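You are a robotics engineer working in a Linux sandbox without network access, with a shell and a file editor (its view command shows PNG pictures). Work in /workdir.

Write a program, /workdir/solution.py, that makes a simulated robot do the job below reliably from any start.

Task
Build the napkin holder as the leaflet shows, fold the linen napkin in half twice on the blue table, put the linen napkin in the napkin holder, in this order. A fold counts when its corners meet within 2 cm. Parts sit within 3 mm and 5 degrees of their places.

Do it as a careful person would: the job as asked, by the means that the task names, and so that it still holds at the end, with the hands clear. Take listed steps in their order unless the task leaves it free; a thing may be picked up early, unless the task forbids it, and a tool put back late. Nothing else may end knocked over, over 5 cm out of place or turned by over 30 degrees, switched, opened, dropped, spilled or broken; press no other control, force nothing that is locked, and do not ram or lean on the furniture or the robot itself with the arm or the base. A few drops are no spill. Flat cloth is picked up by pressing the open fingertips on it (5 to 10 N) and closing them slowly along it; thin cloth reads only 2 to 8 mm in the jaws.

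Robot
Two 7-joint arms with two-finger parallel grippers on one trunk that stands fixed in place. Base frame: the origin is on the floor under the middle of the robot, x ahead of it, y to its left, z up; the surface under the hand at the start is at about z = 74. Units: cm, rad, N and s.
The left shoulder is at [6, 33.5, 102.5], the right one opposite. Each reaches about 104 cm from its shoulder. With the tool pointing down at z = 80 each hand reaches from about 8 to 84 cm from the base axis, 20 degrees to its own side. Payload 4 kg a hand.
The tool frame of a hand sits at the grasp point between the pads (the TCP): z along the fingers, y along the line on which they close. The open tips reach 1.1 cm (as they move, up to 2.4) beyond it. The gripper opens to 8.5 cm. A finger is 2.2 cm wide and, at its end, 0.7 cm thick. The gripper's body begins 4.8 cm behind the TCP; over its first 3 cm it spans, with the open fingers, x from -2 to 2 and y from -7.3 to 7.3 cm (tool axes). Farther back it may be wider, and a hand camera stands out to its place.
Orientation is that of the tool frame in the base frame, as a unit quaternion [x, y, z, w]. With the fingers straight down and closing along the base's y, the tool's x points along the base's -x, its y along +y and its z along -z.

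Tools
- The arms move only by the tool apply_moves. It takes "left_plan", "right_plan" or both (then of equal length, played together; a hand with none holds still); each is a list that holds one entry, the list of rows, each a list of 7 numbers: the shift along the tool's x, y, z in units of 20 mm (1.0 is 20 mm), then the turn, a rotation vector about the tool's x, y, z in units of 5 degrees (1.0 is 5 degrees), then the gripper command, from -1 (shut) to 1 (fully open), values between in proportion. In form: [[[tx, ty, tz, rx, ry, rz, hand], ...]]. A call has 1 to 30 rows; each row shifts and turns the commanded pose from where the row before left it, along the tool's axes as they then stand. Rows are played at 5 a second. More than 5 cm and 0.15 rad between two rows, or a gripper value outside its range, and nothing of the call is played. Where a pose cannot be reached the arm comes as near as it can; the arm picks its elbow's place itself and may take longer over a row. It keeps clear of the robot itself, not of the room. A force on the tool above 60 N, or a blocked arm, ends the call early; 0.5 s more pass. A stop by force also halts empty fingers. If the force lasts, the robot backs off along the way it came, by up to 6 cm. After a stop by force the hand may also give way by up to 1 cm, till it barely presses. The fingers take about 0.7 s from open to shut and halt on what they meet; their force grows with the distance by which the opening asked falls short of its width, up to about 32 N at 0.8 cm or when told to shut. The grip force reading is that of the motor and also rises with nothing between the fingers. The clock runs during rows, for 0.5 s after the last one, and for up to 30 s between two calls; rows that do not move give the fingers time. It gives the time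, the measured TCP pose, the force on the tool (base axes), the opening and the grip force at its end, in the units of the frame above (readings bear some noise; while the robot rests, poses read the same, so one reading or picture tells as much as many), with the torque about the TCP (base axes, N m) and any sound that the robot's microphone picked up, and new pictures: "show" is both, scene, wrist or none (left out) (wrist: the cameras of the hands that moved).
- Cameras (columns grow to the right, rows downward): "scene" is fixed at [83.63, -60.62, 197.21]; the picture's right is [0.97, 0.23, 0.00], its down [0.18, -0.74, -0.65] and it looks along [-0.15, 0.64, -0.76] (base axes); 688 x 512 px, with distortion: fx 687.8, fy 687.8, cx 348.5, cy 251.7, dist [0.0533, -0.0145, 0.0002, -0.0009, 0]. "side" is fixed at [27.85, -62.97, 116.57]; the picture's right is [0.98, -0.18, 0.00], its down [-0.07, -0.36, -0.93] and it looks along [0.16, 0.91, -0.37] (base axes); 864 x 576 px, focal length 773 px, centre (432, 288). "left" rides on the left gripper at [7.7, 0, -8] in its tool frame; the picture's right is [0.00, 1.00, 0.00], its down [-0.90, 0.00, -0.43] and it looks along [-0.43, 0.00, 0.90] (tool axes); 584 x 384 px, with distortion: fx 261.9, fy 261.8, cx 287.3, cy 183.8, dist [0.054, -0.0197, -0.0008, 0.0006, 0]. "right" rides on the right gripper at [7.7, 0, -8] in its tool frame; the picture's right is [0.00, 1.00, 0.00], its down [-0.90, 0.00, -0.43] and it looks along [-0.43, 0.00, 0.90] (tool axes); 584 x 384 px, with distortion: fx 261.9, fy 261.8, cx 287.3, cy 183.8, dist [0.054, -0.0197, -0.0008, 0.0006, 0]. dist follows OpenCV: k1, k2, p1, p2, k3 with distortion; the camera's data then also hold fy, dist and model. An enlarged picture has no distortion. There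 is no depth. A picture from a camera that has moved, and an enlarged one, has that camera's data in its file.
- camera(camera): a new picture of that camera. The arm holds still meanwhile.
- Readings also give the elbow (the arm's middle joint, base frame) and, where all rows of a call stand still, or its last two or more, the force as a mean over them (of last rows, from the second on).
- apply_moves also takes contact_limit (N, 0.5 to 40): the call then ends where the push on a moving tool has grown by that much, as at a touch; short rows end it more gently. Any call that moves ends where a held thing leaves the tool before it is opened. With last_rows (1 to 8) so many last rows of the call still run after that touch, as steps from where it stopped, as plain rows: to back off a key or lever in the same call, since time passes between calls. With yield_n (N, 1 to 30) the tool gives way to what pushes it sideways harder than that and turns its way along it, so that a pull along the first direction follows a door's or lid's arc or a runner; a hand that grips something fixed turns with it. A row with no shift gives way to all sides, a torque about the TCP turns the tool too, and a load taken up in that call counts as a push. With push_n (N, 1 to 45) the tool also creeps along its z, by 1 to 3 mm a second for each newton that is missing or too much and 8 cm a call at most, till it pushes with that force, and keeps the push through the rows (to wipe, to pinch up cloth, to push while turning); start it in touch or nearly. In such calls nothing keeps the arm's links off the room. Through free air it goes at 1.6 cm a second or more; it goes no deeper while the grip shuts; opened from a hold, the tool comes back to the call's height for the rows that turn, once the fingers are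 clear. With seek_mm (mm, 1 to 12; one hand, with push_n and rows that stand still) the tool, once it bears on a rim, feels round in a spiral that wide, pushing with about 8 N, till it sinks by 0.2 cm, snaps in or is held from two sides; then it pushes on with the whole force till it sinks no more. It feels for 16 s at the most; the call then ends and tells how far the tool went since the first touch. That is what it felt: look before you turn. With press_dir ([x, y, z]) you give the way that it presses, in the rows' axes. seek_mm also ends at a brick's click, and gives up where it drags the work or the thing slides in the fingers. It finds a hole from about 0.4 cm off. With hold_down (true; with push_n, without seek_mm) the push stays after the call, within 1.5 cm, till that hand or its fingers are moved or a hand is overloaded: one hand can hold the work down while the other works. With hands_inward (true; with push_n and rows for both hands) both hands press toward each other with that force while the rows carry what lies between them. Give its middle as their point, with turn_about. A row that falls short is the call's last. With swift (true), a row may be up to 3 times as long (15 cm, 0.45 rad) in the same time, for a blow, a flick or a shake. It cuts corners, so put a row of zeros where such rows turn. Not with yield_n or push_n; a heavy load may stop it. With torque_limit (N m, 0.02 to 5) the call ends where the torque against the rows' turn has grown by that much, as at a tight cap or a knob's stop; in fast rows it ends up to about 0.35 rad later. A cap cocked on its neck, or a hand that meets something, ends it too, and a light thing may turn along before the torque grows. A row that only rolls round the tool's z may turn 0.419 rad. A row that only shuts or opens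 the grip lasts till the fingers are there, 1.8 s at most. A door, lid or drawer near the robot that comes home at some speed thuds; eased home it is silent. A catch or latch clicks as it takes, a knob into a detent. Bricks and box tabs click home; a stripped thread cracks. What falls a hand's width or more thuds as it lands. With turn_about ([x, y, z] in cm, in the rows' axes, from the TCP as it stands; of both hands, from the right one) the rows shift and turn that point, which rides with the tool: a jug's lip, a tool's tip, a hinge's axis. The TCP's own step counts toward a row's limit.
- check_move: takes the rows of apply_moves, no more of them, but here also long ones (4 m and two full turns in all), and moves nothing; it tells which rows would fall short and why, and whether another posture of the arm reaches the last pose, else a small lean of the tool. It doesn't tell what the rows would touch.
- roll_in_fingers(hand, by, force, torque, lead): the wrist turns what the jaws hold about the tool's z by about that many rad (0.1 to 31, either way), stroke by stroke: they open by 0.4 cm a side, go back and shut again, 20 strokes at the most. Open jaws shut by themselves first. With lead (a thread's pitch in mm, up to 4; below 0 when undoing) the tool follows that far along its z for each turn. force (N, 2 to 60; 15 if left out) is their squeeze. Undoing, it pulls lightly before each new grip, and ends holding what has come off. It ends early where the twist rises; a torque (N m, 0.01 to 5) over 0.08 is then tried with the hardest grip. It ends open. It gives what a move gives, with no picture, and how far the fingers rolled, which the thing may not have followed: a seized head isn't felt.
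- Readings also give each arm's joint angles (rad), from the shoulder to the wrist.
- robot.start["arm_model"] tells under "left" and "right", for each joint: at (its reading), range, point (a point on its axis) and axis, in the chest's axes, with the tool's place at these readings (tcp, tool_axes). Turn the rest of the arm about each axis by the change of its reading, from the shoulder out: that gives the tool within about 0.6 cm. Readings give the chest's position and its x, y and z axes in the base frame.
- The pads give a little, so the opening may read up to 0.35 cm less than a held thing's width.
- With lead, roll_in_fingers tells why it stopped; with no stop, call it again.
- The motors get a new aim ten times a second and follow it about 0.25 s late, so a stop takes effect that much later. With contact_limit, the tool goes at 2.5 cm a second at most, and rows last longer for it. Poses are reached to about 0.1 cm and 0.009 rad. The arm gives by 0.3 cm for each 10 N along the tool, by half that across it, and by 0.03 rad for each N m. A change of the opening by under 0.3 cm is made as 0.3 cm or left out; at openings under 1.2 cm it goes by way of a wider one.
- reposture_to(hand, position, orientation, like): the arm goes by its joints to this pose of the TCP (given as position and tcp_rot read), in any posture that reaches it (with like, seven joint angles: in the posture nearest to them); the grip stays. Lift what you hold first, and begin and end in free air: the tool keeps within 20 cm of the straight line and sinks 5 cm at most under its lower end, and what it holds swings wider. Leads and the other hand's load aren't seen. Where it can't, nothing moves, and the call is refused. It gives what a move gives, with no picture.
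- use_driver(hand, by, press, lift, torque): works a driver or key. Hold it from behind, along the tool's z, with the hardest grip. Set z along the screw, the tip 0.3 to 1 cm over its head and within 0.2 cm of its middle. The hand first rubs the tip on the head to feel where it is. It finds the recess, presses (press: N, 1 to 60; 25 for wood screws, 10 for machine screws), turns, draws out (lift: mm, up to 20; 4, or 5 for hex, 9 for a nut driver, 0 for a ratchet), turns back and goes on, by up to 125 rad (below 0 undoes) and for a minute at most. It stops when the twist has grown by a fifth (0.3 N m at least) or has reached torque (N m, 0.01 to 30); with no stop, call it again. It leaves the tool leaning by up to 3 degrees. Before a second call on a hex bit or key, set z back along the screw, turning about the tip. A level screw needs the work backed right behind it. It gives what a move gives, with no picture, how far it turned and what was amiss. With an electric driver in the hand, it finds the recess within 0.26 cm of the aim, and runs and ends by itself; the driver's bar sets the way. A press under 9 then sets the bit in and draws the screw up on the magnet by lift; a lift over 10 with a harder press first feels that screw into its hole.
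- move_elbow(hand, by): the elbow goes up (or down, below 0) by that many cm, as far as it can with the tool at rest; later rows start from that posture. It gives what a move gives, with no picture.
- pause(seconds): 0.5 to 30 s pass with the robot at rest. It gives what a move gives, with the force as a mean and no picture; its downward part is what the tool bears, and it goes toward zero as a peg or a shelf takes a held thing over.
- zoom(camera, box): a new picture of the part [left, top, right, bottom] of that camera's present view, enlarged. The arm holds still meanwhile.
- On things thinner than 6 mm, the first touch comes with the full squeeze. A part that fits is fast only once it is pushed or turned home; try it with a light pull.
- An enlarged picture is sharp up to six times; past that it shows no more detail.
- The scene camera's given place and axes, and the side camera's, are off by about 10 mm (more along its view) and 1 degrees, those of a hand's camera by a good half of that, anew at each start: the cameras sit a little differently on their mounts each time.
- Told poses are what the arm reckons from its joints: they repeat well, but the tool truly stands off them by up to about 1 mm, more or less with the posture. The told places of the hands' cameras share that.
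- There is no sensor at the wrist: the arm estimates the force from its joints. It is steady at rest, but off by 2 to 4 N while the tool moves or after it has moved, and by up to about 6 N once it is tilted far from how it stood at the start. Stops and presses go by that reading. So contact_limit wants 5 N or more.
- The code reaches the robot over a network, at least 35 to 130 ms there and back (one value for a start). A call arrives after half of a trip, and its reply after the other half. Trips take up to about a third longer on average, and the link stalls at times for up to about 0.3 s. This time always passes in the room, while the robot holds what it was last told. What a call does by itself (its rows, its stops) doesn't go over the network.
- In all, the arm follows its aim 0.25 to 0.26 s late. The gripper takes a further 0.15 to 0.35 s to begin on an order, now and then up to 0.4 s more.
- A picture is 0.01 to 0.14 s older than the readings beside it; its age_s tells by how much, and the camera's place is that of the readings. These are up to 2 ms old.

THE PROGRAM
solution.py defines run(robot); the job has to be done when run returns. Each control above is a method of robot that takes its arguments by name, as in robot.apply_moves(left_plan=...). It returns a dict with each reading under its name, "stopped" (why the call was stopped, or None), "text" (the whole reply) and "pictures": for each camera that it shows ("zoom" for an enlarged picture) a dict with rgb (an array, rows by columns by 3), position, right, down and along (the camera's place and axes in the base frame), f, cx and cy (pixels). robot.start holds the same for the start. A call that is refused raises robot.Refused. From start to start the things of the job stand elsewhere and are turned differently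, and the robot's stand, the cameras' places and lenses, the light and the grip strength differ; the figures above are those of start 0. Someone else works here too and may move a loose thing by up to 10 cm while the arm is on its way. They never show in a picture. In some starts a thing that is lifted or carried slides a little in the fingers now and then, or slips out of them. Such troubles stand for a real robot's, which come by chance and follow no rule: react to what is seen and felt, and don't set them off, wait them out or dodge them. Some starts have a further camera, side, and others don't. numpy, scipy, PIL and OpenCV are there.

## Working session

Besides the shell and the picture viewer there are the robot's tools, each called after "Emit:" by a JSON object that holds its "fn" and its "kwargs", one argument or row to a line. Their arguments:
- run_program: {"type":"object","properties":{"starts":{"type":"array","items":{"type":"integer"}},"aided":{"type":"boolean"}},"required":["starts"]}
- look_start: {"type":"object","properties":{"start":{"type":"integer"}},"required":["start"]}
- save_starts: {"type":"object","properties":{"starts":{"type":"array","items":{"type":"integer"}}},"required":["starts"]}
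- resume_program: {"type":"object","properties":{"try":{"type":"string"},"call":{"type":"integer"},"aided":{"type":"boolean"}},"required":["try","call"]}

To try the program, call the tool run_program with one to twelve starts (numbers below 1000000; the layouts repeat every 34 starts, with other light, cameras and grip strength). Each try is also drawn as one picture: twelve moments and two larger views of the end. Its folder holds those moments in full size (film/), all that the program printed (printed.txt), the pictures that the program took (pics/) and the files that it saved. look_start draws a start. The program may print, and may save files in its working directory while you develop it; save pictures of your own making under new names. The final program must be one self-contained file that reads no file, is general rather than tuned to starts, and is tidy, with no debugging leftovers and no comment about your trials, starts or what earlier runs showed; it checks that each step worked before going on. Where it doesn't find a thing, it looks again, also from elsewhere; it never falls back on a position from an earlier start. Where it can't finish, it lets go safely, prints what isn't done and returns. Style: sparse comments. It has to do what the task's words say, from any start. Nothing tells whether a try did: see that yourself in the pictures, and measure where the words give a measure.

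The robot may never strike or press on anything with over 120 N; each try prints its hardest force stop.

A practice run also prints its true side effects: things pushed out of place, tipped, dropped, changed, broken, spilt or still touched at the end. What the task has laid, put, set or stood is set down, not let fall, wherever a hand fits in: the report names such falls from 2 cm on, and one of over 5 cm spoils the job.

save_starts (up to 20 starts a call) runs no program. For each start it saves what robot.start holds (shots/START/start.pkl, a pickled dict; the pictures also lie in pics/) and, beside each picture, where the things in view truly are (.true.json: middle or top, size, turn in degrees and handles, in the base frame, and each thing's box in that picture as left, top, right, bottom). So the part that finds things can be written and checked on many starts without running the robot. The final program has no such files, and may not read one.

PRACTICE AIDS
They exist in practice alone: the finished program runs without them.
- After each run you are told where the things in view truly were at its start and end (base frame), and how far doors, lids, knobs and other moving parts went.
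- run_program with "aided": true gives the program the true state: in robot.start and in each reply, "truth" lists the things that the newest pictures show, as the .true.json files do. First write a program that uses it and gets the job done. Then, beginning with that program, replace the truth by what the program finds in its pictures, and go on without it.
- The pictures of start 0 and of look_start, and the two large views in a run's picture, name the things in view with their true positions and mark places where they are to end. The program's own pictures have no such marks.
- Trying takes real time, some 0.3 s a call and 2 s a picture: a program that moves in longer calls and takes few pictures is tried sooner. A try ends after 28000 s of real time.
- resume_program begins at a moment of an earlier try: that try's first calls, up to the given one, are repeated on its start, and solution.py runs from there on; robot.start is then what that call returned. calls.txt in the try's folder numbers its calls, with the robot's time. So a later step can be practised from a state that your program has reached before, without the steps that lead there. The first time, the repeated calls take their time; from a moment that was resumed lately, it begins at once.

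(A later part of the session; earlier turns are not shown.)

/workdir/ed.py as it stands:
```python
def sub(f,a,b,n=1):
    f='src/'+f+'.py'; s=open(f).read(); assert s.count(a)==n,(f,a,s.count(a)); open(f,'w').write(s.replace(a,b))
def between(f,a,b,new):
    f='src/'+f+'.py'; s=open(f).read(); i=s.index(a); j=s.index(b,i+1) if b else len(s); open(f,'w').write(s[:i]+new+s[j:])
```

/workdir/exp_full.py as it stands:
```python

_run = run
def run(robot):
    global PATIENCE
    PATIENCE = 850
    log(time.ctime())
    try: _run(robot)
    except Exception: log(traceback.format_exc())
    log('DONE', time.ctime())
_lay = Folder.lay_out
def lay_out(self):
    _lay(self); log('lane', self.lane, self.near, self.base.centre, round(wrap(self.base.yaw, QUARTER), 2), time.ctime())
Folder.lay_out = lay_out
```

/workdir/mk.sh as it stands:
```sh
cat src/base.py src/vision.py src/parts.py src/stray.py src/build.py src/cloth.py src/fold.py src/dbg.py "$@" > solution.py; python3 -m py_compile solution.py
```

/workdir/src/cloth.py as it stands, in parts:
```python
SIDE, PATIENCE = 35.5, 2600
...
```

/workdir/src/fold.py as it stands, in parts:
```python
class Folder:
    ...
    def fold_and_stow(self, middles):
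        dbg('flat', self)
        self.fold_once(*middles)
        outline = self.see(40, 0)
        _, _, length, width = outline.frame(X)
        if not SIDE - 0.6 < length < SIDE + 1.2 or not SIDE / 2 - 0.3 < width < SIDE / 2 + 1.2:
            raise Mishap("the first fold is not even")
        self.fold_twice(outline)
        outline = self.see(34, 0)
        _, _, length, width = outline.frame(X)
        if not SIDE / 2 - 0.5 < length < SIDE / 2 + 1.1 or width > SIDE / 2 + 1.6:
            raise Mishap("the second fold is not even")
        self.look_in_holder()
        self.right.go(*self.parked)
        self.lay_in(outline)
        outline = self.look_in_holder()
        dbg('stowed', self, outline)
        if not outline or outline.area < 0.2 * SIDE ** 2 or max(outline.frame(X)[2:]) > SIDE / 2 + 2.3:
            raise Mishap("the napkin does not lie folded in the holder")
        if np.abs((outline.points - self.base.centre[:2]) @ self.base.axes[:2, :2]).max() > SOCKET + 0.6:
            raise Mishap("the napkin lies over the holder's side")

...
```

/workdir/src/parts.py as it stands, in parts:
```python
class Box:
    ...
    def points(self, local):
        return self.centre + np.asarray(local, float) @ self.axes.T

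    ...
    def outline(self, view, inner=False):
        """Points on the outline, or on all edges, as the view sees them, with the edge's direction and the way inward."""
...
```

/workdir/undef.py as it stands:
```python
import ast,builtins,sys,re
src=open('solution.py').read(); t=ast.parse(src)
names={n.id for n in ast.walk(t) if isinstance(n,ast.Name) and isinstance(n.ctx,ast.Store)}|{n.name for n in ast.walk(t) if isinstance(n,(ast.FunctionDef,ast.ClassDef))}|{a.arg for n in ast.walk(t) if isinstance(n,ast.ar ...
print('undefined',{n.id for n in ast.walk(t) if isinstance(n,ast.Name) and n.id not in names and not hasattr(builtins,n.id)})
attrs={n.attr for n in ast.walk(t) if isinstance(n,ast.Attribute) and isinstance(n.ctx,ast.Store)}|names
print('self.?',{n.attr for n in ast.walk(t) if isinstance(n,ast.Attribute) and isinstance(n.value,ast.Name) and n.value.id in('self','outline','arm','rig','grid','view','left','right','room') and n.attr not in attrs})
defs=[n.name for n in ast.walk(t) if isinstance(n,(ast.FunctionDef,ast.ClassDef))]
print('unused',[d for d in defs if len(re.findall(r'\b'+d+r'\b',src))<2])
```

```bash
cd /workdir; sed -n 262,322p src/fold.py; cat src/cloth.py
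```

```text
        if 15 < dist(right, left) < 44 and left[1] - right[1] > 12:
            poses = self.end_pinches(outline, ends)
            dbg('ends', self, right, left, outline.seen[ends], [(round(self.clearance(pose, 3.4), 1), round(-pose[1][2, 2], 2)) for pose in poses.values()])
            if apart(*poses.values()) > 1 and all(self.clearance(pose, 3.4) > 0.3 and -pose[1][2, 2] > 0.6 for pose in poses.values()):
                return ends
        return None

    def end_pinches(self, outline, ends):
        u, poses = unit(np.diff(outline.points[ends], axis=0)[0]), {}
        for arm, k in zip((self.right, self.left), ends):
            inward = unit(unit(outline.along(k, 3) - outline.points[k]) + unit(outline.along(k, -3) - outline.points[k]) + outline.inward(k))
            spot = outline.points[k] + inward * 1.8 - perp(u) * (self.inset() - 1.2)
            poses[arm] = pinch_pose(arm, at(spot, TABLE), QUARTER + np.clip(angle_of(u) - QUARTER, -0.5, 0.5) - math.pi, 3.4)
        return poses

    def draw_again(self, outline, ends):
        self.pinch(self.end_pinches(outline, ends), 3.4)
        self.test_grip(self.hands)
        start, angle = self.take_up_line()
        self.carry([self.hold(start + X * 2, angle, 12)] + self.across(self.track, ((10, 34),)))
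        self.tauten()
        self.draw(self.track)
        self.let_go(self.hands)

    def middles(self, outline, ends):
        """The middles of the side hems, if all lies flat but for the far hem, which a draw leaves turned over."""
        hems = [outline.along(k, sense * np.arange(0, 22, Outline.STEP)) for k, sense in zip(ends, (1, -1))]
        right, left = [hem[np.argmin(np.abs(np.linalg.norm(hem - hem[0], axis=1) - SIDE / 2 + 0.1))] for hem in hems]
        straight = min(outline.straight(k, sense, 0.7)[0] for k, sense in zip(ends, (1, -1)))
        skew = dist(hems[0][0], left) - dist(hems[1][0], right)
        widths = np.array([dist(right, left), dist(*outline.points[ends])])
        dbg('middles', self, round(straight, 1), round(skew, 2), widths, round(outline.area / SIDE ** 2, 3), right, left)
        if straight > 25 and abs(skew) < 1.6 and np.abs(widths - SIDE + 0.2).max() < 0.8 and abs(angle_of(left - right) - QUARTER) < 0.25:
            return right, left
        return None

    def release(self, ahead, steps):
        """Opens the fingers while they move on, so that the tuft falls forward."""
        self.rig.play({a: [(*within(a, a.p + at(ahead * d, 0), a.R), w) for d, w in steps] for a in self.hands})
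        self.rig.move({a: [within(a, a.p + at(ahead * 0.8, z), a.R) for z in (3, 12)] for a in self.hands}, step=2)

    def fold_once(self, right, left):
        u = unit(left - right)
        yaw = angle_of(u) - math.pi
        self.pinch({self.right: pinch_pose(self.right, at(right + u * 1.0, TABLE), yaw, 3.8, 0.15),
                    self.left: pinch_pose(self.left, at(left - u * 1.1, TABLE), yaw, 3.8)}, 3.8)
        self.test_grip(self.hands)
        start, angle = self.take_up_line(-0.1)
        depth = min(self.room.leaflet_gap(at((self.near, self.lane + dy), TABLE)) for dy in (0, 18)) / 0.81
        end = np.array([self.near + 2 + np.clip((depth - SIDE) / 2, 1, 2.5), self.lane + 4])
        # Close to the trunk the right arm cannot go far to the left without meeting the other.
        run, splay = min(27, 44 + end[0] / 2 - end[1]), (-0.2, 0.3)
        self.carry([self.hold(start, angle, 8), self.hold(start, angle, 20)])
        # The table's edge combs the far hem open.
        self.carry(self.across(self.track, ((-7, 20), (-7, 10), (2, 8), (18, 8)), 0.3))
        dbg('combed', self)
        self.carry(self.across(self.track, ((19, 22),)) + [self.hold(end + [5, 10], 0.8, 23, 0.1), self.hold(end + Y * run, 0, 22, 0.3, splay)], 2.8)
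        dbg('hung', self)
        # A shallow touchdown keeps the hems from turning under.
        self.carry([self.hold(end + Y * d, 0, h, 0.3, splay) for d, h in ((run, 21), (run - 0.5, 17.4), (13, 13.6), (7, 7), (0, 1.6))], 2)
        self.release(-Y, ((0, 0.5), (0, 1.0), (0.2, 1.4), (0.5, 1.8), (0.8, 2), (1, 2)))


SIDE, PATIENCE = 35.5, 2600
X, Y = np.eye(2)


def tip_of(arm):
    return arm.p + arm.R[:, 2] * tip_reach(arm.opening)


def tip_pose(arm, tip, yaw, lean=(0.0, 0.0), way=None):
    """The pose with the shut fingertips at tip, leaning as given and then this way as far as the reach requires."""
    tip = np.asarray(tip, float)
    way = heading(arm.bearing(tip)) if way is None else way
    for a in sorted(np.arange(-25, 65) * 0.02, key=abs):
        R = down(yaw, np.asarray(lean) + way * a)
        p = tip - R[:, 2] * tip_reach(0)
        if -43 < arm.stretch(p, R) < -1 and arm.bend(p, R) < 1.9:
            break
    return p, R


def within(arm, p, R):
    """The pose, drawn back towards the shoulder as far as the reach requires."""
    return p - at(heading(arm.plane(p, R)), 0) * 1.1 * max(arm.stretch(p, R) + 0.7, 0), R


def raised(arm, z):
    return within(arm, at(arm.p, max(arm.p[2], z)), arm.R)


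def apart(one, other):
    """Roughly the gap between two hands in these poses."""
    balls = np.array([(0, 0, 0, 2.5), (0, 4, -6, 3.3), (0, -4, -6, 3.3), (7.7, 0, -9, 4), (0, 0, -14, 5.5), (0, 0, -22, 6), (0, 0, -31, 6.5), (0, 0, -40, 6.5)])
    a, b = (p + balls[:, :3] @ R.T for p, R in (one, other))
    return (np.linalg.norm(a[:, None] - b, axis=2) - balls[:, 3] - balls[:, 3:]).min()


def pinch_pose(arm, spot, yaw, width, least=0.0):
    """Open fingertips on the spot; the hand leans about the line on which they close, so that both touch."""
    outward = heading(yaw) @ heading(arm.bearing(spot))
    way = heading(yaw) * np.sign(outward) if abs(outward) > 0.4 or least else heading(arm.bearing(spot))
    R = tip_pose(arm, spot, yaw, way * least, way)[1]
    low_edge = at(R[:2, 0] * np.clip(-R[2, 0] * 8, -1, 1), -1.1 * abs(R[2, 0]) - (width / 2 + 0.5) * abs(R[2, 1]))
    return spot - low_edge - R[:, 2] * tip_reach(width), R


def jaw_pose(point, R, width, finger=1):
    """The pose with the pad of the lower (1) or the upper (-1) fingertip at this point."""
    return point + R[:, 1] * np.sign(R[2, 1]) * finger * width / 2 - R[:, 2] * tip_reach(width), R


def overhead(arm, centre, height, yaw=-QUARTER):
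    """The pose from which the hand's camera has this point of the table in the middle of its free field."""
    for a in np.arange(0, 0.8, 0.02):
        R = down(yaw, heading(arm.bearing(centre)) * a)
        ray = R @ [-0.25, 0, 0.99]
        p = at(centre, TABLE) + ray * height / ray[2] - R @ [7.7, 0, -8]
        if arm.stretch(p, R) < -1:
            break
    return p, R


def yellow(view):
    """From -1 to 1: the napkin against the blue top."""
    warm = (view.warm - np.interp(view.light, (480, 700), (0.14, 0.03))) / 0.05
    return np.clip(np.minimum(warm, (view.tint - 10) / 5), -1, 1).astype(np.float32)


def lemon(view):
    """From -1 to 1: the napkin against wood, which is redder."""
    hue = view.colour ** 2 @ [-1, 3, -2] / (view.light + 12)
    return np.clip((hue - np.interp(view.light, (600, 720), (0.28, 0.14))) / 0.05, -1, 1).astype(np.float32)


class Outline:
    """The napkin's outline on a level plane, anticlockwise in steps of STEP."""
    STEP = 0.2

    def __init__(self, grid, mask, known):
        contours, _ = cv2.findContours(mask.astype(np.uint8), cv2.RETR_EXTERNAL, cv2.CHAIN_APPROX_NONE)
        line = max(contours, key=cv2.contourArea)[:, 0, ::-1] * grid.cell + grid.lo
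        line = ndimage.gaussian_filter1d(line, 1.0, axis=0, mode="wrap")
        area = cv2.contourArea(line.astype(np.float32), True)
        line = np.vstack([line, line[:1]])[::1 if area > 0 else -1]
        run = np.r_[0, np.cumsum(np.linalg.norm(np.diff(line, axis=0), axis=1))]
        self.points = np.stack([np.interp(np.arange(0, run[-1], self.STEP), run, c) for c in line.T], 1)
        self.area, self.centre = abs(area), grid.xy[mask].mean(0)
        self.seen = grid.value(grid.grown(~known, 0.45), self.points, 1) < 0.5

    def along(self, k, by):
        return self.points[(k + np.round(np.asarray(by) / self.STEP).astype(int)) % len(self.points)]

    def inward(self, k):
        return perp(unit(self.along(k, 1.2) - self.along(k, -1.2)))

    def straight(self, k, sense, slack=0.35):
        """How far the outline runs straight from point k, and in which direction."""
        for length in np.arange(2.0, 40, 0.4):
            line = self.along(k, sense * np.arange(0.8, length + 0.5, self.STEP))
            way = unit(line[-1] - line[0])
            if np.abs((line - line[0]) @ perp(way)).max() > slack or not self.seen[(k + sense * int(length / self.STEP)) % len(self.seen)]:
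                break
        return length, unit(self.along(k, sense * min(length, 8)) - self.along(k, sense * 0.8))

    def corners(self):
        """Convex corners as (score, index); a square one that stands out between straight hems scores most."""
        ahead, behind = (np.roll(self.points, -s * 12, 0) - self.points for s in (1, -1))
        bend = wrap(np.arctan2(*ahead.T[::-1]) - np.arctan2(*-behind.T[::-1]))
        found = []
        for k in np.flatnonzero((bend == ndimage.maximum_filter1d(bend, 21, mode="wrap")) & (bend > 0.7) & self.seen):
            (a, one), (b, other) = self.straight(k, 1), self.straight(k, -1)
            found.append((min(a, b, 7) + 0.3 * min(max(a, b), 12) - 6 * abs(one @ other) + 0.4 * dist(self.points[k], self.centre), k))
        return sorted(found, reverse=True)

    def farthest(self, way):
        return int(np.argmax(self.points @ way))

    def hem(self, through, way, half=2.0):
        """Where the outline crosses the line through a point, going this way."""
        d = self.points - through
        along = (d @ way)[(np.abs(d @ perp(way)) < half) & (d @ way > 0)]
        if not len(along):
            raise Mishap("the napkin does not lie where it should")
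        return through + way * np.median(along[along > along.max() - 2.5])

    def frame(self, way):
        """The middle, the axis nearest to this way and the two extents of the enclosing rectangle."""
        centre, _, degrees = cv2.minAreaRect(self.points.astype(np.float32))
        axis = spun(way, wrap(math.radians(degrees) - angle_of(way), QUARTER))
        return np.array(centre), axis, np.ptp(self.points @ axis), np.ptp(self.points @ perp(axis))
```

```bash
cd /workdir; cat src/base.py src/vision.py; cat t32.py; cat src/dbg.py
```

```text
import itertools
import math
import re

import cv2
import numpy as np
from scipy import ndimage, optimize
from scipy.spatial.transform import Rotation as Rot

UP = np.array([0.0, 0.0, 1.0])
QUARTER, WRIST = math.pi / 2, 31.0


class Trouble(Exception):
    """The job cannot be finished."""


class Mishap(Trouble):
    """A step did not work; the work goes on from a fresh look."""


def unit(v):
    v = np.asarray(v, float)
    return v / (np.linalg.norm(v) + 1e-12)


def capped(v, length):
    return unit(v) * min(np.linalg.norm(v), length)


def dist(a, b):
    return float(np.linalg.norm(np.asarray(a, float) - np.asarray(b, float)))


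def wrap(a, period=2 * math.pi):
    return (a + period / 2) % period - period / 2


def heading(a):
    return np.array([math.cos(a), math.sin(a)])


def angle_of(v):
    return math.atan2(v[1], v[0])


def perp(v):
    return np.array([-v[1], v[0]])


def spun(v, a):
    return np.asarray(v) * math.cos(a) + perp(v) * math.sin(a)


def at(xy, z):
    return np.array([xy[0], xy[1], z], float)


def turn(axis, a):
    return Rot.from_rotvec(unit(axis) * a).as_matrix()


def rotvec(R):
    return Rot.from_matrix(R).as_rotvec()


def down(yaw, tilt=(0.0, 0.0)):
    """Fingers down with the camera looking along yaw; tilt (rad, level vector) swings the tips that way."""
    return Rot.from_rotvec([tilt[1], -tilt[0], 0]).as_matrix() @ turn(UP, yaw) @ np.diag([-1.0, 1.0, -1.0])


def split(R):
    """The yaw and tilt of tool axes."""
    tilt = unit(R[:2, 2]) * math.acos(np.clip(-R[2, 2], -1, 1))
    return angle_of(-(down(0, tilt) @ np.diag([-1.0, 1.0, -1.0])).T @ R[:, 0]), tilt


def tip_reach(width):
    """How far the fingertips stand beyond the TCP at this opening."""
    return math.sqrt(5.715 ** 2 - (width / 2 - 0.49) ** 2) - 3.25


class Leg:
    def __init__(self, p, shift, yaw, change, tilt, bend, level):
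        self.p, self.shift, self.yaw, self.change, self.tilt, self.bend, self.level = p, shift, yaw, change, tilt, bend, level
        self.length, self.angle = np.linalg.norm(shift), abs(change) + np.linalg.norm(bend)

    def pose(self, t):
        lean = self.tilt + self.bend * t
        if self.level:
            lean = (1 - t) * spun(self.tilt, self.change * t) + t * spun(self.tilt + self.bend, self.change * (t - 1))
        return self.p + self.shift * t, down(self.yaw + self.change * t, lean)


class Arm:
    def __init__(self, rig, name):
        self.rig, self.name = rig, name
        self.width = 8.5
        self.shoulder = np.array([6.0, 33.5 if name == "left" else -33.5, 102.5])
        self.roll_sign = -1 if name == "left" else 1
        self.fix, self.cast = np.zeros(6), None

    def read(self, key):
        return self.rig.last[f"{self.name}_{key}"]

    p = property(lambda self: np.array(self.read("position"), float))
    R = property(lambda self: Rot.from_quat(self.read("tcp_rot")).as_matrix())
    q = property(lambda self: np.array(self.read("joint angles"), float))
    force = property(lambda self: np.array(self.read("ft_force"), float))
    opening = property(lambda self: float(self.read("gripper_width")))

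    def rows(self, poses):
        p, R, out = self.p, self.R, []
        for pn, Rn, w in poses:
            shift, spin = capped(R.T @ (pn - p), 4.9), capped(rotvec(R.T @ Rn), 0.148)
            out.append([*map(float, shift / 2), *map(float, spin / math.radians(5)), float(np.clip(w / 4.25 - 1, -1, 1))])
            p, R = p + R @ shift, R @ Rot.from_rotvec(spin).as_matrix()
        return out

    def bearing(self, p):
        return angle_of(np.asarray(p)[:2] - self.shoulder[:2])

    def plane(self, p, R):
        """The direction from the shoulder to the wrist."""
        return self.bearing(p - WRIST * R[:, 2])

    def wrist_room(self, p, R):
        """How far the wrist's roll stays from its stop, which lies where the camera faces the shoulder."""
        return abs(wrap(split(R)[0] - self.plane(p, R)))

    def stretch(self, p, R):
        """How far the wrist would stand beyond its reach."""
        return dist(p - WRIST * R[:, 2], self.shoulder) - 71

    def bend(self, p, R):
        """How far the wrist would be bent, with the elbow up."""
        d = p - WRIST * R[:, 2] - self.shoulder
        length = np.linalg.norm(d)
        rise = math.asin(d[2] / length) - math.acos(np.clip((length ** 2 - 782) / (62.9 * length), -1, 1))
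        return math.acos(at(unit(d[:2]) * math.cos(rise), math.sin(rise)) @ R[:, 2])

    def look(self):
        picture = self.rig.call("camera", camera=self.name)["pictures"][self.name]
        if self.cast is None:
            self.cast = View(picture, self.fix, self.opening).colour_cast()
        return View(picture, self.fix, self.opening, self.cast)

    def unwound(self, p, R):
        return self.plane(p, R) + (split(R)[0] - self.plane(p, R)) % (2 * math.pi) - 2 * math.pi

    def legs(self, goals, level=False):
        """Straight legs through the goals, rolling the way the wrist can; level keeps a held thing level."""
        p, R, out = self.p, self.R, []
        yaw, tilt = split(R)
        mid = self.plane(p, R) - math.pi + self.q[6] * self.roll_sign
        yaw = mid + wrap(yaw - mid)
        for pn, Rn in goals:
            pn, Rn = (p if pn is None else np.asarray(pn, float)), (R if Rn is None else Rn)
            change, bend = self.unwound(pn, Rn) - yaw, split(Rn)[1] - tilt
            if abs(wrap(change)) < 0.05 and dist(p, pn) < 12:
                change = wrap(change)
            out.append(Leg(p, pn - p, yaw, change, tilt, bend, level))
            p, R, yaw, tilt = pn, Rn, yaw + change, tilt + bend
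        return out

    def go(self, p=None, R=None, width=None, step=4.5, spin=0.14, **kw):
        if width is not None:
            self.width = width
        return self.via([(p, R)], step, spin, **kw)

    def via(self, goals, step=4.5, spin=0.14, level=False, **kw):
        return self.rig.move({self: goals}, step, spin, level, **kw)

    def push(self, force, rows=4, **kw):
        return self.rig.play({self: [(self.p, self.R, self.width)] * rows}, push_n=force, press_dir=[*map(float, -self.R[2])], **kw)

    def grip(self, width, rows=1, **kw):
        widths = np.linspace(self.width, width, rows + 1)[1:]
        return self.rig.play({self: [(self.p, self.R, w) for w in widths]}, **kw)


class Rig:
    def __init__(self, robot):
        self.robot = robot
        self.last = dict(robot.start)
        self.left, self.right = Arm(self, "left"), Arm(self, "right")

    def call(self, name, **kw):
        try:
            reply = getattr(self.robot, name)(**kw)
        except self.robot.Refused as refusal:
            raise Mishap(f"a call was refused: {refusal}") from refusal
        self.last.update(reply)
        return reply

    def move(self, goals, step=4.5, spin=0.14, level=False, **kw):
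        """Moves one or both hands through their goals, in step with each other."""
        paths = {arm: [] for arm in goals}
        for k, legs in enumerate(zip(*(arm.legs(g, level) for arm, g in goals.items()))):
            if k == 0 or any(leg.length > 0.2 or leg.angle > 0.002 for leg in legs):
                n = max(1, math.ceil(max(max(leg.length / step, leg.angle / spin) for leg in legs)))
                for arm, leg in zip(goals, legs):
                    paths[arm] += [(*leg.pose(t), arm.width) for t in np.arange(1, n + 1) / n]
        return self.play(paths, **kw)

    def play(self, paths, **kw):
        """Plays pose lists for one or both arms, going on after a row that fell short; gives the reason for a stop, if any."""
        n, done, shortfalls = max(map(len, paths.values())), 0, 0
        paths = {a: ps + [ps[-1]] * (n - len(ps)) for a, ps in paths.items()}
        while done < n:
            size = math.ceil((n - done) / math.ceil((n - done) / 30))
            reply = self.call("apply_moves", **{f"{a.name}_plan": [a.rows(ps[done:done + size])] for a, ps in paths.items()}, **kw)
            short = re.search(r"\(row (\d+):.*short by", reply["text"])
            done, shortfalls = done + (int(short[1]) if short else size), shortfalls + bool(short)
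            for a, ps in paths.items():
                a.width = ps[done - 1][2]
            if reply["stopped"] or shortfalls > 5:
                return reply["stopped"] or "out of reach"
        return None


TABLE = 74.0
BASE, SLAT, POST = np.array([27.8, 27.8, 1.8]), np.array([21.2, 1.2, 3.6]), np.array([2.0, 2.0, 4.8])
BASE_TOP, SOCKET, CHAMFER, LEAFLET, RIM = TABLE + 1.8, 12.2, 0.1, 42.5, 0.65


class View:
    """One picture with its camera; fix is the camera's mounting error (shift, turn) in its own axes."""

    def __init__(self, pic, fix, opening, cast=0.0):
        self.rgb = np.asarray(pic["rgb"])
        self.told = np.array(pic["position"], float), Rot.from_matrix(np.array([pic[k] for k in ("right", "down", "along")], float).T).as_matrix()
        self.K = np.array([[pic["f"], 0, pic["cx"] - 0.5], [0, pic.get("fy", pic["f"]), pic["cy"] - 0.5], [0, 0, 1]])
        self.lens = np.array(pic.get("dist", np.zeros(5)), float)
        self.mount(fix)
        img = cv2.GaussianBlur(self.rgb.astype(np.float32), (0, 0), 0.7)
        r, g, b = cv2.split(img)
        self.light = r + g + b
        self.shade = np.sqrt(self.light)
        self.tint = r - b
        self.warm = (r - b) / (r + b + 12) - np.interp(self.light, (420, 660), (cast, 0)).astype(np.float32)
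        self.colour = np.sqrt(img)
        # Sun bleaches the blue top to white, so bright pixels must be truly warm to count as a thing.
        self.thing = np.clip((self.warm - np.interp(self.light, (420, 660), (-0.08, 0.015))) / np.interp(self.light, (420, 700), (0.06, 0.02)), -1, 1).astype(np.float32)
        self.free = np.ones(r.shape, np.float32)
        self.hide_hand(opening)

    def colour_cast(self):
        """How much warmer than in plain light the blue top looks."""
        warm, seen = Grid((36, 0), (62, 70), 0.5).seen(self, self.warm, TABLE)
        return float(np.clip(np.percentile(warm[seen], 22) + 0.27, 0, 0.15)) if seen.any() else 0.0

    def mount(self, fix):
        self.pos = self.told[0] + self.told[1] @ fix[:3]
        self.axes = self.told[1] @ Rot.from_rotvec(fix[3:]).as_matrix()

    def pixels(self, X):
        z = np.maximum(X[..., 2], 1e-3)
        x, y = np.clip(X[..., 0] / z, -1.5, 1.5), np.clip(X[..., 1] / z, -1.5, 1.5)
        k1, k2, p1, p2, k3 = self.lens
        s = x * x + y * y
        radial = 1 + s * (k1 + s * (k2 + s * k3))
        u = x * radial + 2 * p1 * x * y + p2 * (s + 2 * x * x)
        v = y * radial + p1 * (s + 2 * y * y) + 2 * p2 * x * y
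        return np.stack([u * self.K[0, 0] + self.K[0, 2], v * self.K[1, 1] + self.K[1, 2]], -1)

    def project(self, P):
        return self.pixels((np.asarray(P, float) - self.pos) @ self.axes)

    def rays(self, uv):
        n = cv2.undistortPoints(np.asarray(uv, float).reshape(-1, 1, 2), self.K, self.lens).reshape(-1, 2)
        return np.c_[n, np.ones(len(n))] @ self.axes.T

    def ground(self, uv, z):
        d = self.rays(uv)
        return self.pos + d * ((z - self.pos[2]) / np.minimum(d[:, 2], -1e-3))[:, None]

    def hide_hand(self, opening):
        """Masks the fingers and their links, which the hand's own camera always sees."""
        to_camera = np.array([[0, 1, 0], [-0.903, 0, -0.43], [-0.43, 0, 0.903]])
        y, tip = opening / 2, tip_reach(opening)
        for side in (1, -1):
            for box in ([(1.3, y - 0.25, tip + 0.3), (1.3, y + 1.0, tip + 0.3), (1.4, y - 0.3, tip - 4), (1.4, y + 1.5, tip - 4)],
                        [(1.7, y - 0.1, tip - 3.4), (1.7, y + 2.0, tip - 3.2), (2.2, y + 3.6, tip - 4.6), (2.2, 8.0, -7.0), (2.2, 0.3, -7.5)]):
                pts = np.array([(s * a, side * b, c) for a, b, c in box for s in (1, -1)])
                uv = self.project(self.told[0] + (pts - [7.7, 0, -8]) @ to_camera.T @ self.told[1].T)
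                cv2.fillConvexPoly(self.free, cv2.convexHull(uv.astype(np.int32)), 0)
        self.free = cv2.erode(self.free, np.ones((13, 13), np.uint8))

    def covers(self, box, uv, margin=3):
        hull = cv2.convexHull(self.project(box.corners()).astype(np.float32))
        return np.array([cv2.pointPolygonTest(hull, (float(u), float(v)), True) > -margin for u, v in uv])

    def sample(self, image, uv, outside=0.0):
        uv = np.asarray(uv, np.float32)
        grid = uv if uv.ndim == 3 else uv.reshape(-1, 1, 2)
        out = cv2.remap(image, grid[..., 0], grid[..., 1], cv2.INTER_LINEAR, borderValue=outside)
        return out.reshape(uv.shape[:-1] + image.shape[2:])


class Grid:
    """A level map of the table: rows run along x, columns along y."""

    def __init__(self, lo, hi, cell):
        self.lo, self.cell = np.array(lo, float), cell
        self.xy = np.stack(np.meshgrid(np.arange(lo[0], hi[0], cell), np.arange(lo[1], hi[1], cell), indexing="ij"), -1)

    def seen(self, view, image, z):
        """The image laid on the plane z, and where the view covers it."""
        uv = view.project(np.dstack([self.xy, np.full(self.xy.shape[:2], z)]))
        return view.sample(image, uv), view.sample(view.free, uv) > 0.99

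    def index(self, xy):
        return (np.asarray(xy, float)[..., :2] - self.lo) / self.cell

    def value(self, image, xy, outside=0.0):
        ij = np.moveaxis(self.index(xy), -1, 0)
        return ndimage.map_coordinates(image.astype(np.float32), ij.reshape(2, -1), order=1, cval=outside).reshape(ij.shape[1:])

    def fill(self, polygon, grow=0.0):
        mask = np.zeros(self.xy.shape[:2], np.uint8)
        cv2.fillPoly(mask, [np.round(self.index(polygon)[:, ::-1] * 16).astype(np.int32)], 1, shift=4)
        return self.grown(mask > 0, grow) if grow else mask > 0

    def depth(self, mask):
        return cv2.distanceTransform(mask.astype(np.uint8), cv2.DIST_L2, 5) * self.cell

    def grown(self, mask, by):
        return self.depth(~mask) <= by if by > 0 else self.depth(mask) > -by
import pickle,numpy as np,cv2,sys,glob,re
exec(''.join(open(f'src/{n}.py').read() for n in 'base vision parts stray build cloth fold'.split()))
np.set_printoptions(precision=2,suppress=True,linewidth=200)
def notch(P):
    c,_,deg=cv2.minAreaRect(P.astype(np.float32)); n=heading(wrap(math.radians(deg),QUARTER)); Q=(P-c)@np.c_[n,perp(n)]
    lo,hi=Q.min(0),Q.max(0)
    return np.array([np.linalg.norm(Q-k,axis=1).min() for k in ((lo[0],hi[1]),hi,(hi[0],lo[1]),lo)])
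rows=pickle.load(open('f1.pkl','rb'))
out=[]
for d,v,l,w,ne,fa in rows:
    P=pickle.load(open(d+'/views.pkl','rb'))[v]['outline']; m=notch(P)
    out.append((m[:2].max(),d[5:],v,l,m,np.linalg.norm(ne[:2]),np.linalg.norm(fa[:2])))
for o in sorted(out,key=lambda o:-o[0])[:16]: print(*o[1:5],round(o[5],1),round(o[6],1))
print('F2')
for d in sorted(glob.glob('runs/06[0-5]_*')):
    L=open(d+'/log.txt').read().split('\n'); prev=''
    for l in L:
        if 'seen' in l and 'F2' in l and 'took' in prev:
            v=int(re.search(r' v(\d+)\]',l)[1]); P=pickle.load(open(d+'/views.pkl','rb'))[v]['outline']
            print(d[5:],notch(P),re.sub(' +',' ',l[l.index(' a '):]).replace('hidden 0',''))
        if '] ' in l and 'TEXT' not in l: prev=l

import pickle, traceback, time
ORDER = []
T0 = time.time()
NAP = False
LOG = open('log.txt', 'w')
VIEWS = []
np.set_printoptions(precision=2, suppress=True, linewidth=200)
def log(*a):
    print(*a, file=LOG, flush=True)
def truth(rig, name):
    return [t for t in rig.last.get('truth', []) if t['name'] == name and 'centre' in t]
def nap(rig):
    t = truth(rig, 'linen napkin')
    return t[0] if t else None
def st(rig, tag, arms='L'):
    o = f"[{rig.last['t']:.0f}s c{rig.calls} v{len(VIEWS)-1}] {tag}"
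    for a in (rig.left, rig.right):
        if a.name[0].upper() in arms:
            o += f" {a.name[0].upper()} p={a.p} F={a.force} w={a.opening} gf={a.read('grip_force')}"
    n = nap(rig)
    if n and NAP: o += f" nap={n['own_corners']} open={n['lies_open']} top={n['top_z']}"
    log(o)
Rig.calls = 0
_call = Rig.call
def call(self, name, **kw):
    r = _call(self, name, **kw); self.calls += 1
    if 'short' in r['text'] or 'reach' in r['text']: log('   TEXT', ' | '.join(l for l in r['text'].split('\n') if 'short' in l or 'reach' in l)[:300], self.left.q, self.right.q, self.left.p, self.right.p, [x.name+':'+str(x.lineno) for x in traceback.extract_stack()[-6:-2]])
    if r.get('stopped') and ('force on the tool changed' not in r['stopped'] or 'contact_limit' not in kw): log('   STOP', r['stopped'][:200])
    if 'seek_mm' in kw: log('   SEEK', r['text'][:260].replace('\n', ' '))
    return r
Rig.call = call
_look = Arm.look
def look(self):
    v = _look(self); pic = dict(self.rig.last['pictures'][self.name]); pic['rgb'] = None
    VIEWS.append(dict(arm=self.name, pic=pic, opening=self.opening, p=self.p, R=self.R, fix=self.fix, cast=self.cast, truth=self.rig.last.get('truth'), call=self.rig.calls))
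    cv2.imwrite(f'v{len(VIEWS)-1:03d}.png', v.rgb[..., ::-1])
    pickle.dump(VIEWS, open('views.pkl', 'wb'))
    return v
Arm.look = look
def err(rig, box):
    name, per = {21.2: ('side slat', 180), 2.0: ('corner post', 90), 27.8: ('napkin holder', 90)}[box.size[0]]
    T = truth(rig, name)
    if not T: return f'at {box.centre}'
    t = min(T, key=lambda t: dist(t['centre'], box.centre))
    return f"err {box.centre - t['centre']} {wrap(math.degrees(box.yaw) - t['yaw'], per):.0f} tilt {t['tilt']}/{math.degrees(math.acos(min(1,abs(box.axes[2,2])))):.1f}"
def dbg(tag, self, *a):
    if tag == 'strays':
        for t, b, sh, sc, r in a[0][:3]: log(f'   stray {t:.2f} {sh:.2f} {sc:.2f}', b.centre, b.axes[2])
        return
    rig = self.rig
    if tag == 'cal': st(rig, f'cal {a[0]:.2f} {a[1][:, :3].ravel()} {err(rig, self.base)}', '')
    elif tag == 'parts':
        st(rig, 'parts ' + ' '.join(f'{b.size[0]}{b.centre}' for b in self.loose), '')
        T = {tuple(t['centre']): t for w in VIEWS[-9:] for t in w['truth'] or [] if t['name'] in ('side slat', 'corner post') and 'centre' in t}
        for t in T.values():
            if all(dist(t['centre'], b.centre) > 0.5 for b in self.loose + self.seated()): log('   TRUE', t['name'], t['centre'], t['yaw'], t['tilt'])
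        VIEWS[-1]['state'] = dict(base=self.base.__dict__, known=[b.__dict__ for b in self.loose + self.seated()], filled=list(self.filled)); pickle.dump(VIEWS, open('views.pkl', 'wb'))
    elif tag in ('base', 'part'): st(rig, f'{tag} {a[1]:.2f} {err(rig, a[0])}', '')
    elif tag == 'grasp':
        h = self.held_box(); VIEWS[-1]['held'] = (self.held.size, self.held.centre, self.held.axes)
        st(rig, f'{tag} {a[1]:.2f} {err(rig, a[0])} moved {a[0].centre - h.centre} {np.degrees(rotvec(h.axes.T @ a[0].axes))}', '')
    elif tag == 'hover': st(rig, f'hover {self.held_box().centre - a[0].centre} lean {np.linalg.norm(split(self.arm.R)[1]):.2f}')
    elif tag == 'seek': st(rig, f'seek {self.held_box().centre - a[0].centre}')
    elif tag == 'press': st(rig, f'press {a[1]:.2f}')
    elif tag == 'lifted': st(rig, tag)
    elif tag == 'seen':
        o = a[0]; M, n, l, w = o.frame(X); VIEWS[-1]['outline'] = o.points; pickle.dump(VIEWS, open('views.pkl', 'wb'))
        st(rig, f'seen area {o.area / SIDE ** 2:.3f} M {M} a {angle_of(n):.2f} size {l:.2f} {w:.2f} hidden {np.sum(~o.seen)} {K(rig)}', '')
    elif tag == 'pinched': st(rig, 'pinched ' + ' '.join(f'{arm.name[0]} {tip_of(arm)} lean {np.linalg.norm(split(R)[1]):.2f} F {arm.force[2]} w {arm.opening}' for arm, (p, R) in a[0].items()), '')
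    elif tag in ('hung', 'in', 'end', 'got', 'combed'):
        if rig.last.get('truth') is not None: rig.left.look(); rig.right.look() if tag not in ('hung', 'combed') else 0
        st(rig, f'{tag} w {rig.left.opening} {rig.right.opening} {K(rig)}' + (f' tip {tip_of(rig.right)}' if tag == 'got' else ''), '')
    elif tag == 'took':
        if rig.last.get('truth') is not None: rig.left.look()
        n = nap(rig); k = np.array(n['own_corners'])[ORDER] if n and ORDER else None
        st(rig, f"took w {rig.left.opening} {rig.right.opening} tips {tip_of(rig.left)} {tip_of(rig.right)} K {str(k.tolist()).replace(' ','') if k is not None else ''} top {n and n['top_z']}", '')
    elif tag == 'flat':
        n = nap(rig)
        if n:
            k = np.array(n['own_corners'])[:, :2]; ORDER[:] = [int(np.argmax(k @ w)) for w in ((-1, -1), (1, -1), (1, 1), (-1, 1))]
    elif tag == 'mishap': ORDER[:] = []; st(rig, f'mishap {a[0]} w {rig.left.opening} {rig.right.opening}', '')
    elif tag == 'stowed':
        o = a[0]; st(rig, 'stowed ' + (f"area {o.area / SIDE ** 2:.3f} size {o.frame(X)[2]:.2f} {o.frame(X)[3]:.2f} off {o.frame(X)[0] - self.base.centre[:2]} out {np.abs((o.points - self.base.centre[:2]) @ self.base.axes[:2, :2]).max():.1f}" if o else 'none') + f' {K(rig)}', '')
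    elif tag == 'lowest': st(rig, f'lowest {a[0]} {a[1]:.2f} {K(rig)}', '')
    else: st(rig, tag + ' ' + ' '.join(map(str, a)), '')
def K(rig):
    n = nap(rig)
    if not n: return ''
    k = np.array(n['own_corners']); d = sorted(dist(k[i], k[j]) for i in range(4) for j in range(i))
    if ORDER:
        k = k[ORDER]
        if d[-1] > 20: return f"F1 near {(k[0] - k[1]).round(1)} far {(k[3] - k[2]).round(1)} z {k[:, 2]}"
        c = (k - k.mean(0)).round(1)
        return f"F2 max {d[-1]:.1f} x {c[:, 0]} y {c[:, 1]} z {k[:, 2]} top {n['top_z']}"
    return f"K {str(k.tolist()).replace(' ','')} pairs {d[0]:.1f} {d[1]:.1f} max {d[-1]:.1f} top {n['top_z']}"
_legs = Arm.legs
def legs(self, goals, level=False):
    out = _legs(self, goals, level)
    if self.opening < 1.1 and self.opening > 0.05 and max(abs(l.change) for l in out) > 3.3: log('   LONG ROLL', self.name, [round(l.change, 1) for l in out], [x.name+':'+str(x.lineno) for x in traceback.extract_stack()[-6:-2]])
    return out
Arm.legs = legs
```

```bash
cd /workdir; cat > e4.py <<'EOF'
from ed import *
sub('cloth', '''    def frame(self, way):''', '''    def notches(self):
        """How far the outline stays from the corners of the enclosing rectangle, the left ones first."""
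        corners = cv2.boxPoints(cv2.minAreaRect(self.points.astype(np.float32)))
        return np.array([np.linalg.norm(self.points - c, axis=1).min() for c in corners[np.argsort(-corners[:, 1])]])

    def frame(self, way):''')
sub('fold', '''        if not SIDE - 0.6 < length < SIDE + 1.2 or not SIDE / 2 - 0.3 < width < SIDE / 2 + 1.2:''',
 '''        if not SIDE - 0.6 < length < SIDE + 1.2 or not SIDE / 2 - 0.3 < width < SIDE / 2 + 1.2 or outline.notches()[:2].max() > 1.45:''')
sub('fold', '''        if not SIDE / 2 - 0.5 < length < SIDE / 2 + 1.1 or width > SIDE / 2 + 1.6:''',
 '''        if not SIDE / 2 - 0.5 < length < SIDE / 2 + 1.1 or width > SIDE / 2 + 1.6 or outline.notches().max() > 1.7:''')
sub('dbg', "size {l:.2f} {w:.2f} hidden", "size {l:.2f} {w:.2f} notch {o.notches()} hidden")
EOF
python3 e4.py; sh mk.sh exp_full.py; python3 undef.py; cp -r src src_bak_071
```

```text
undefined set()
self.? set()
unused []
```

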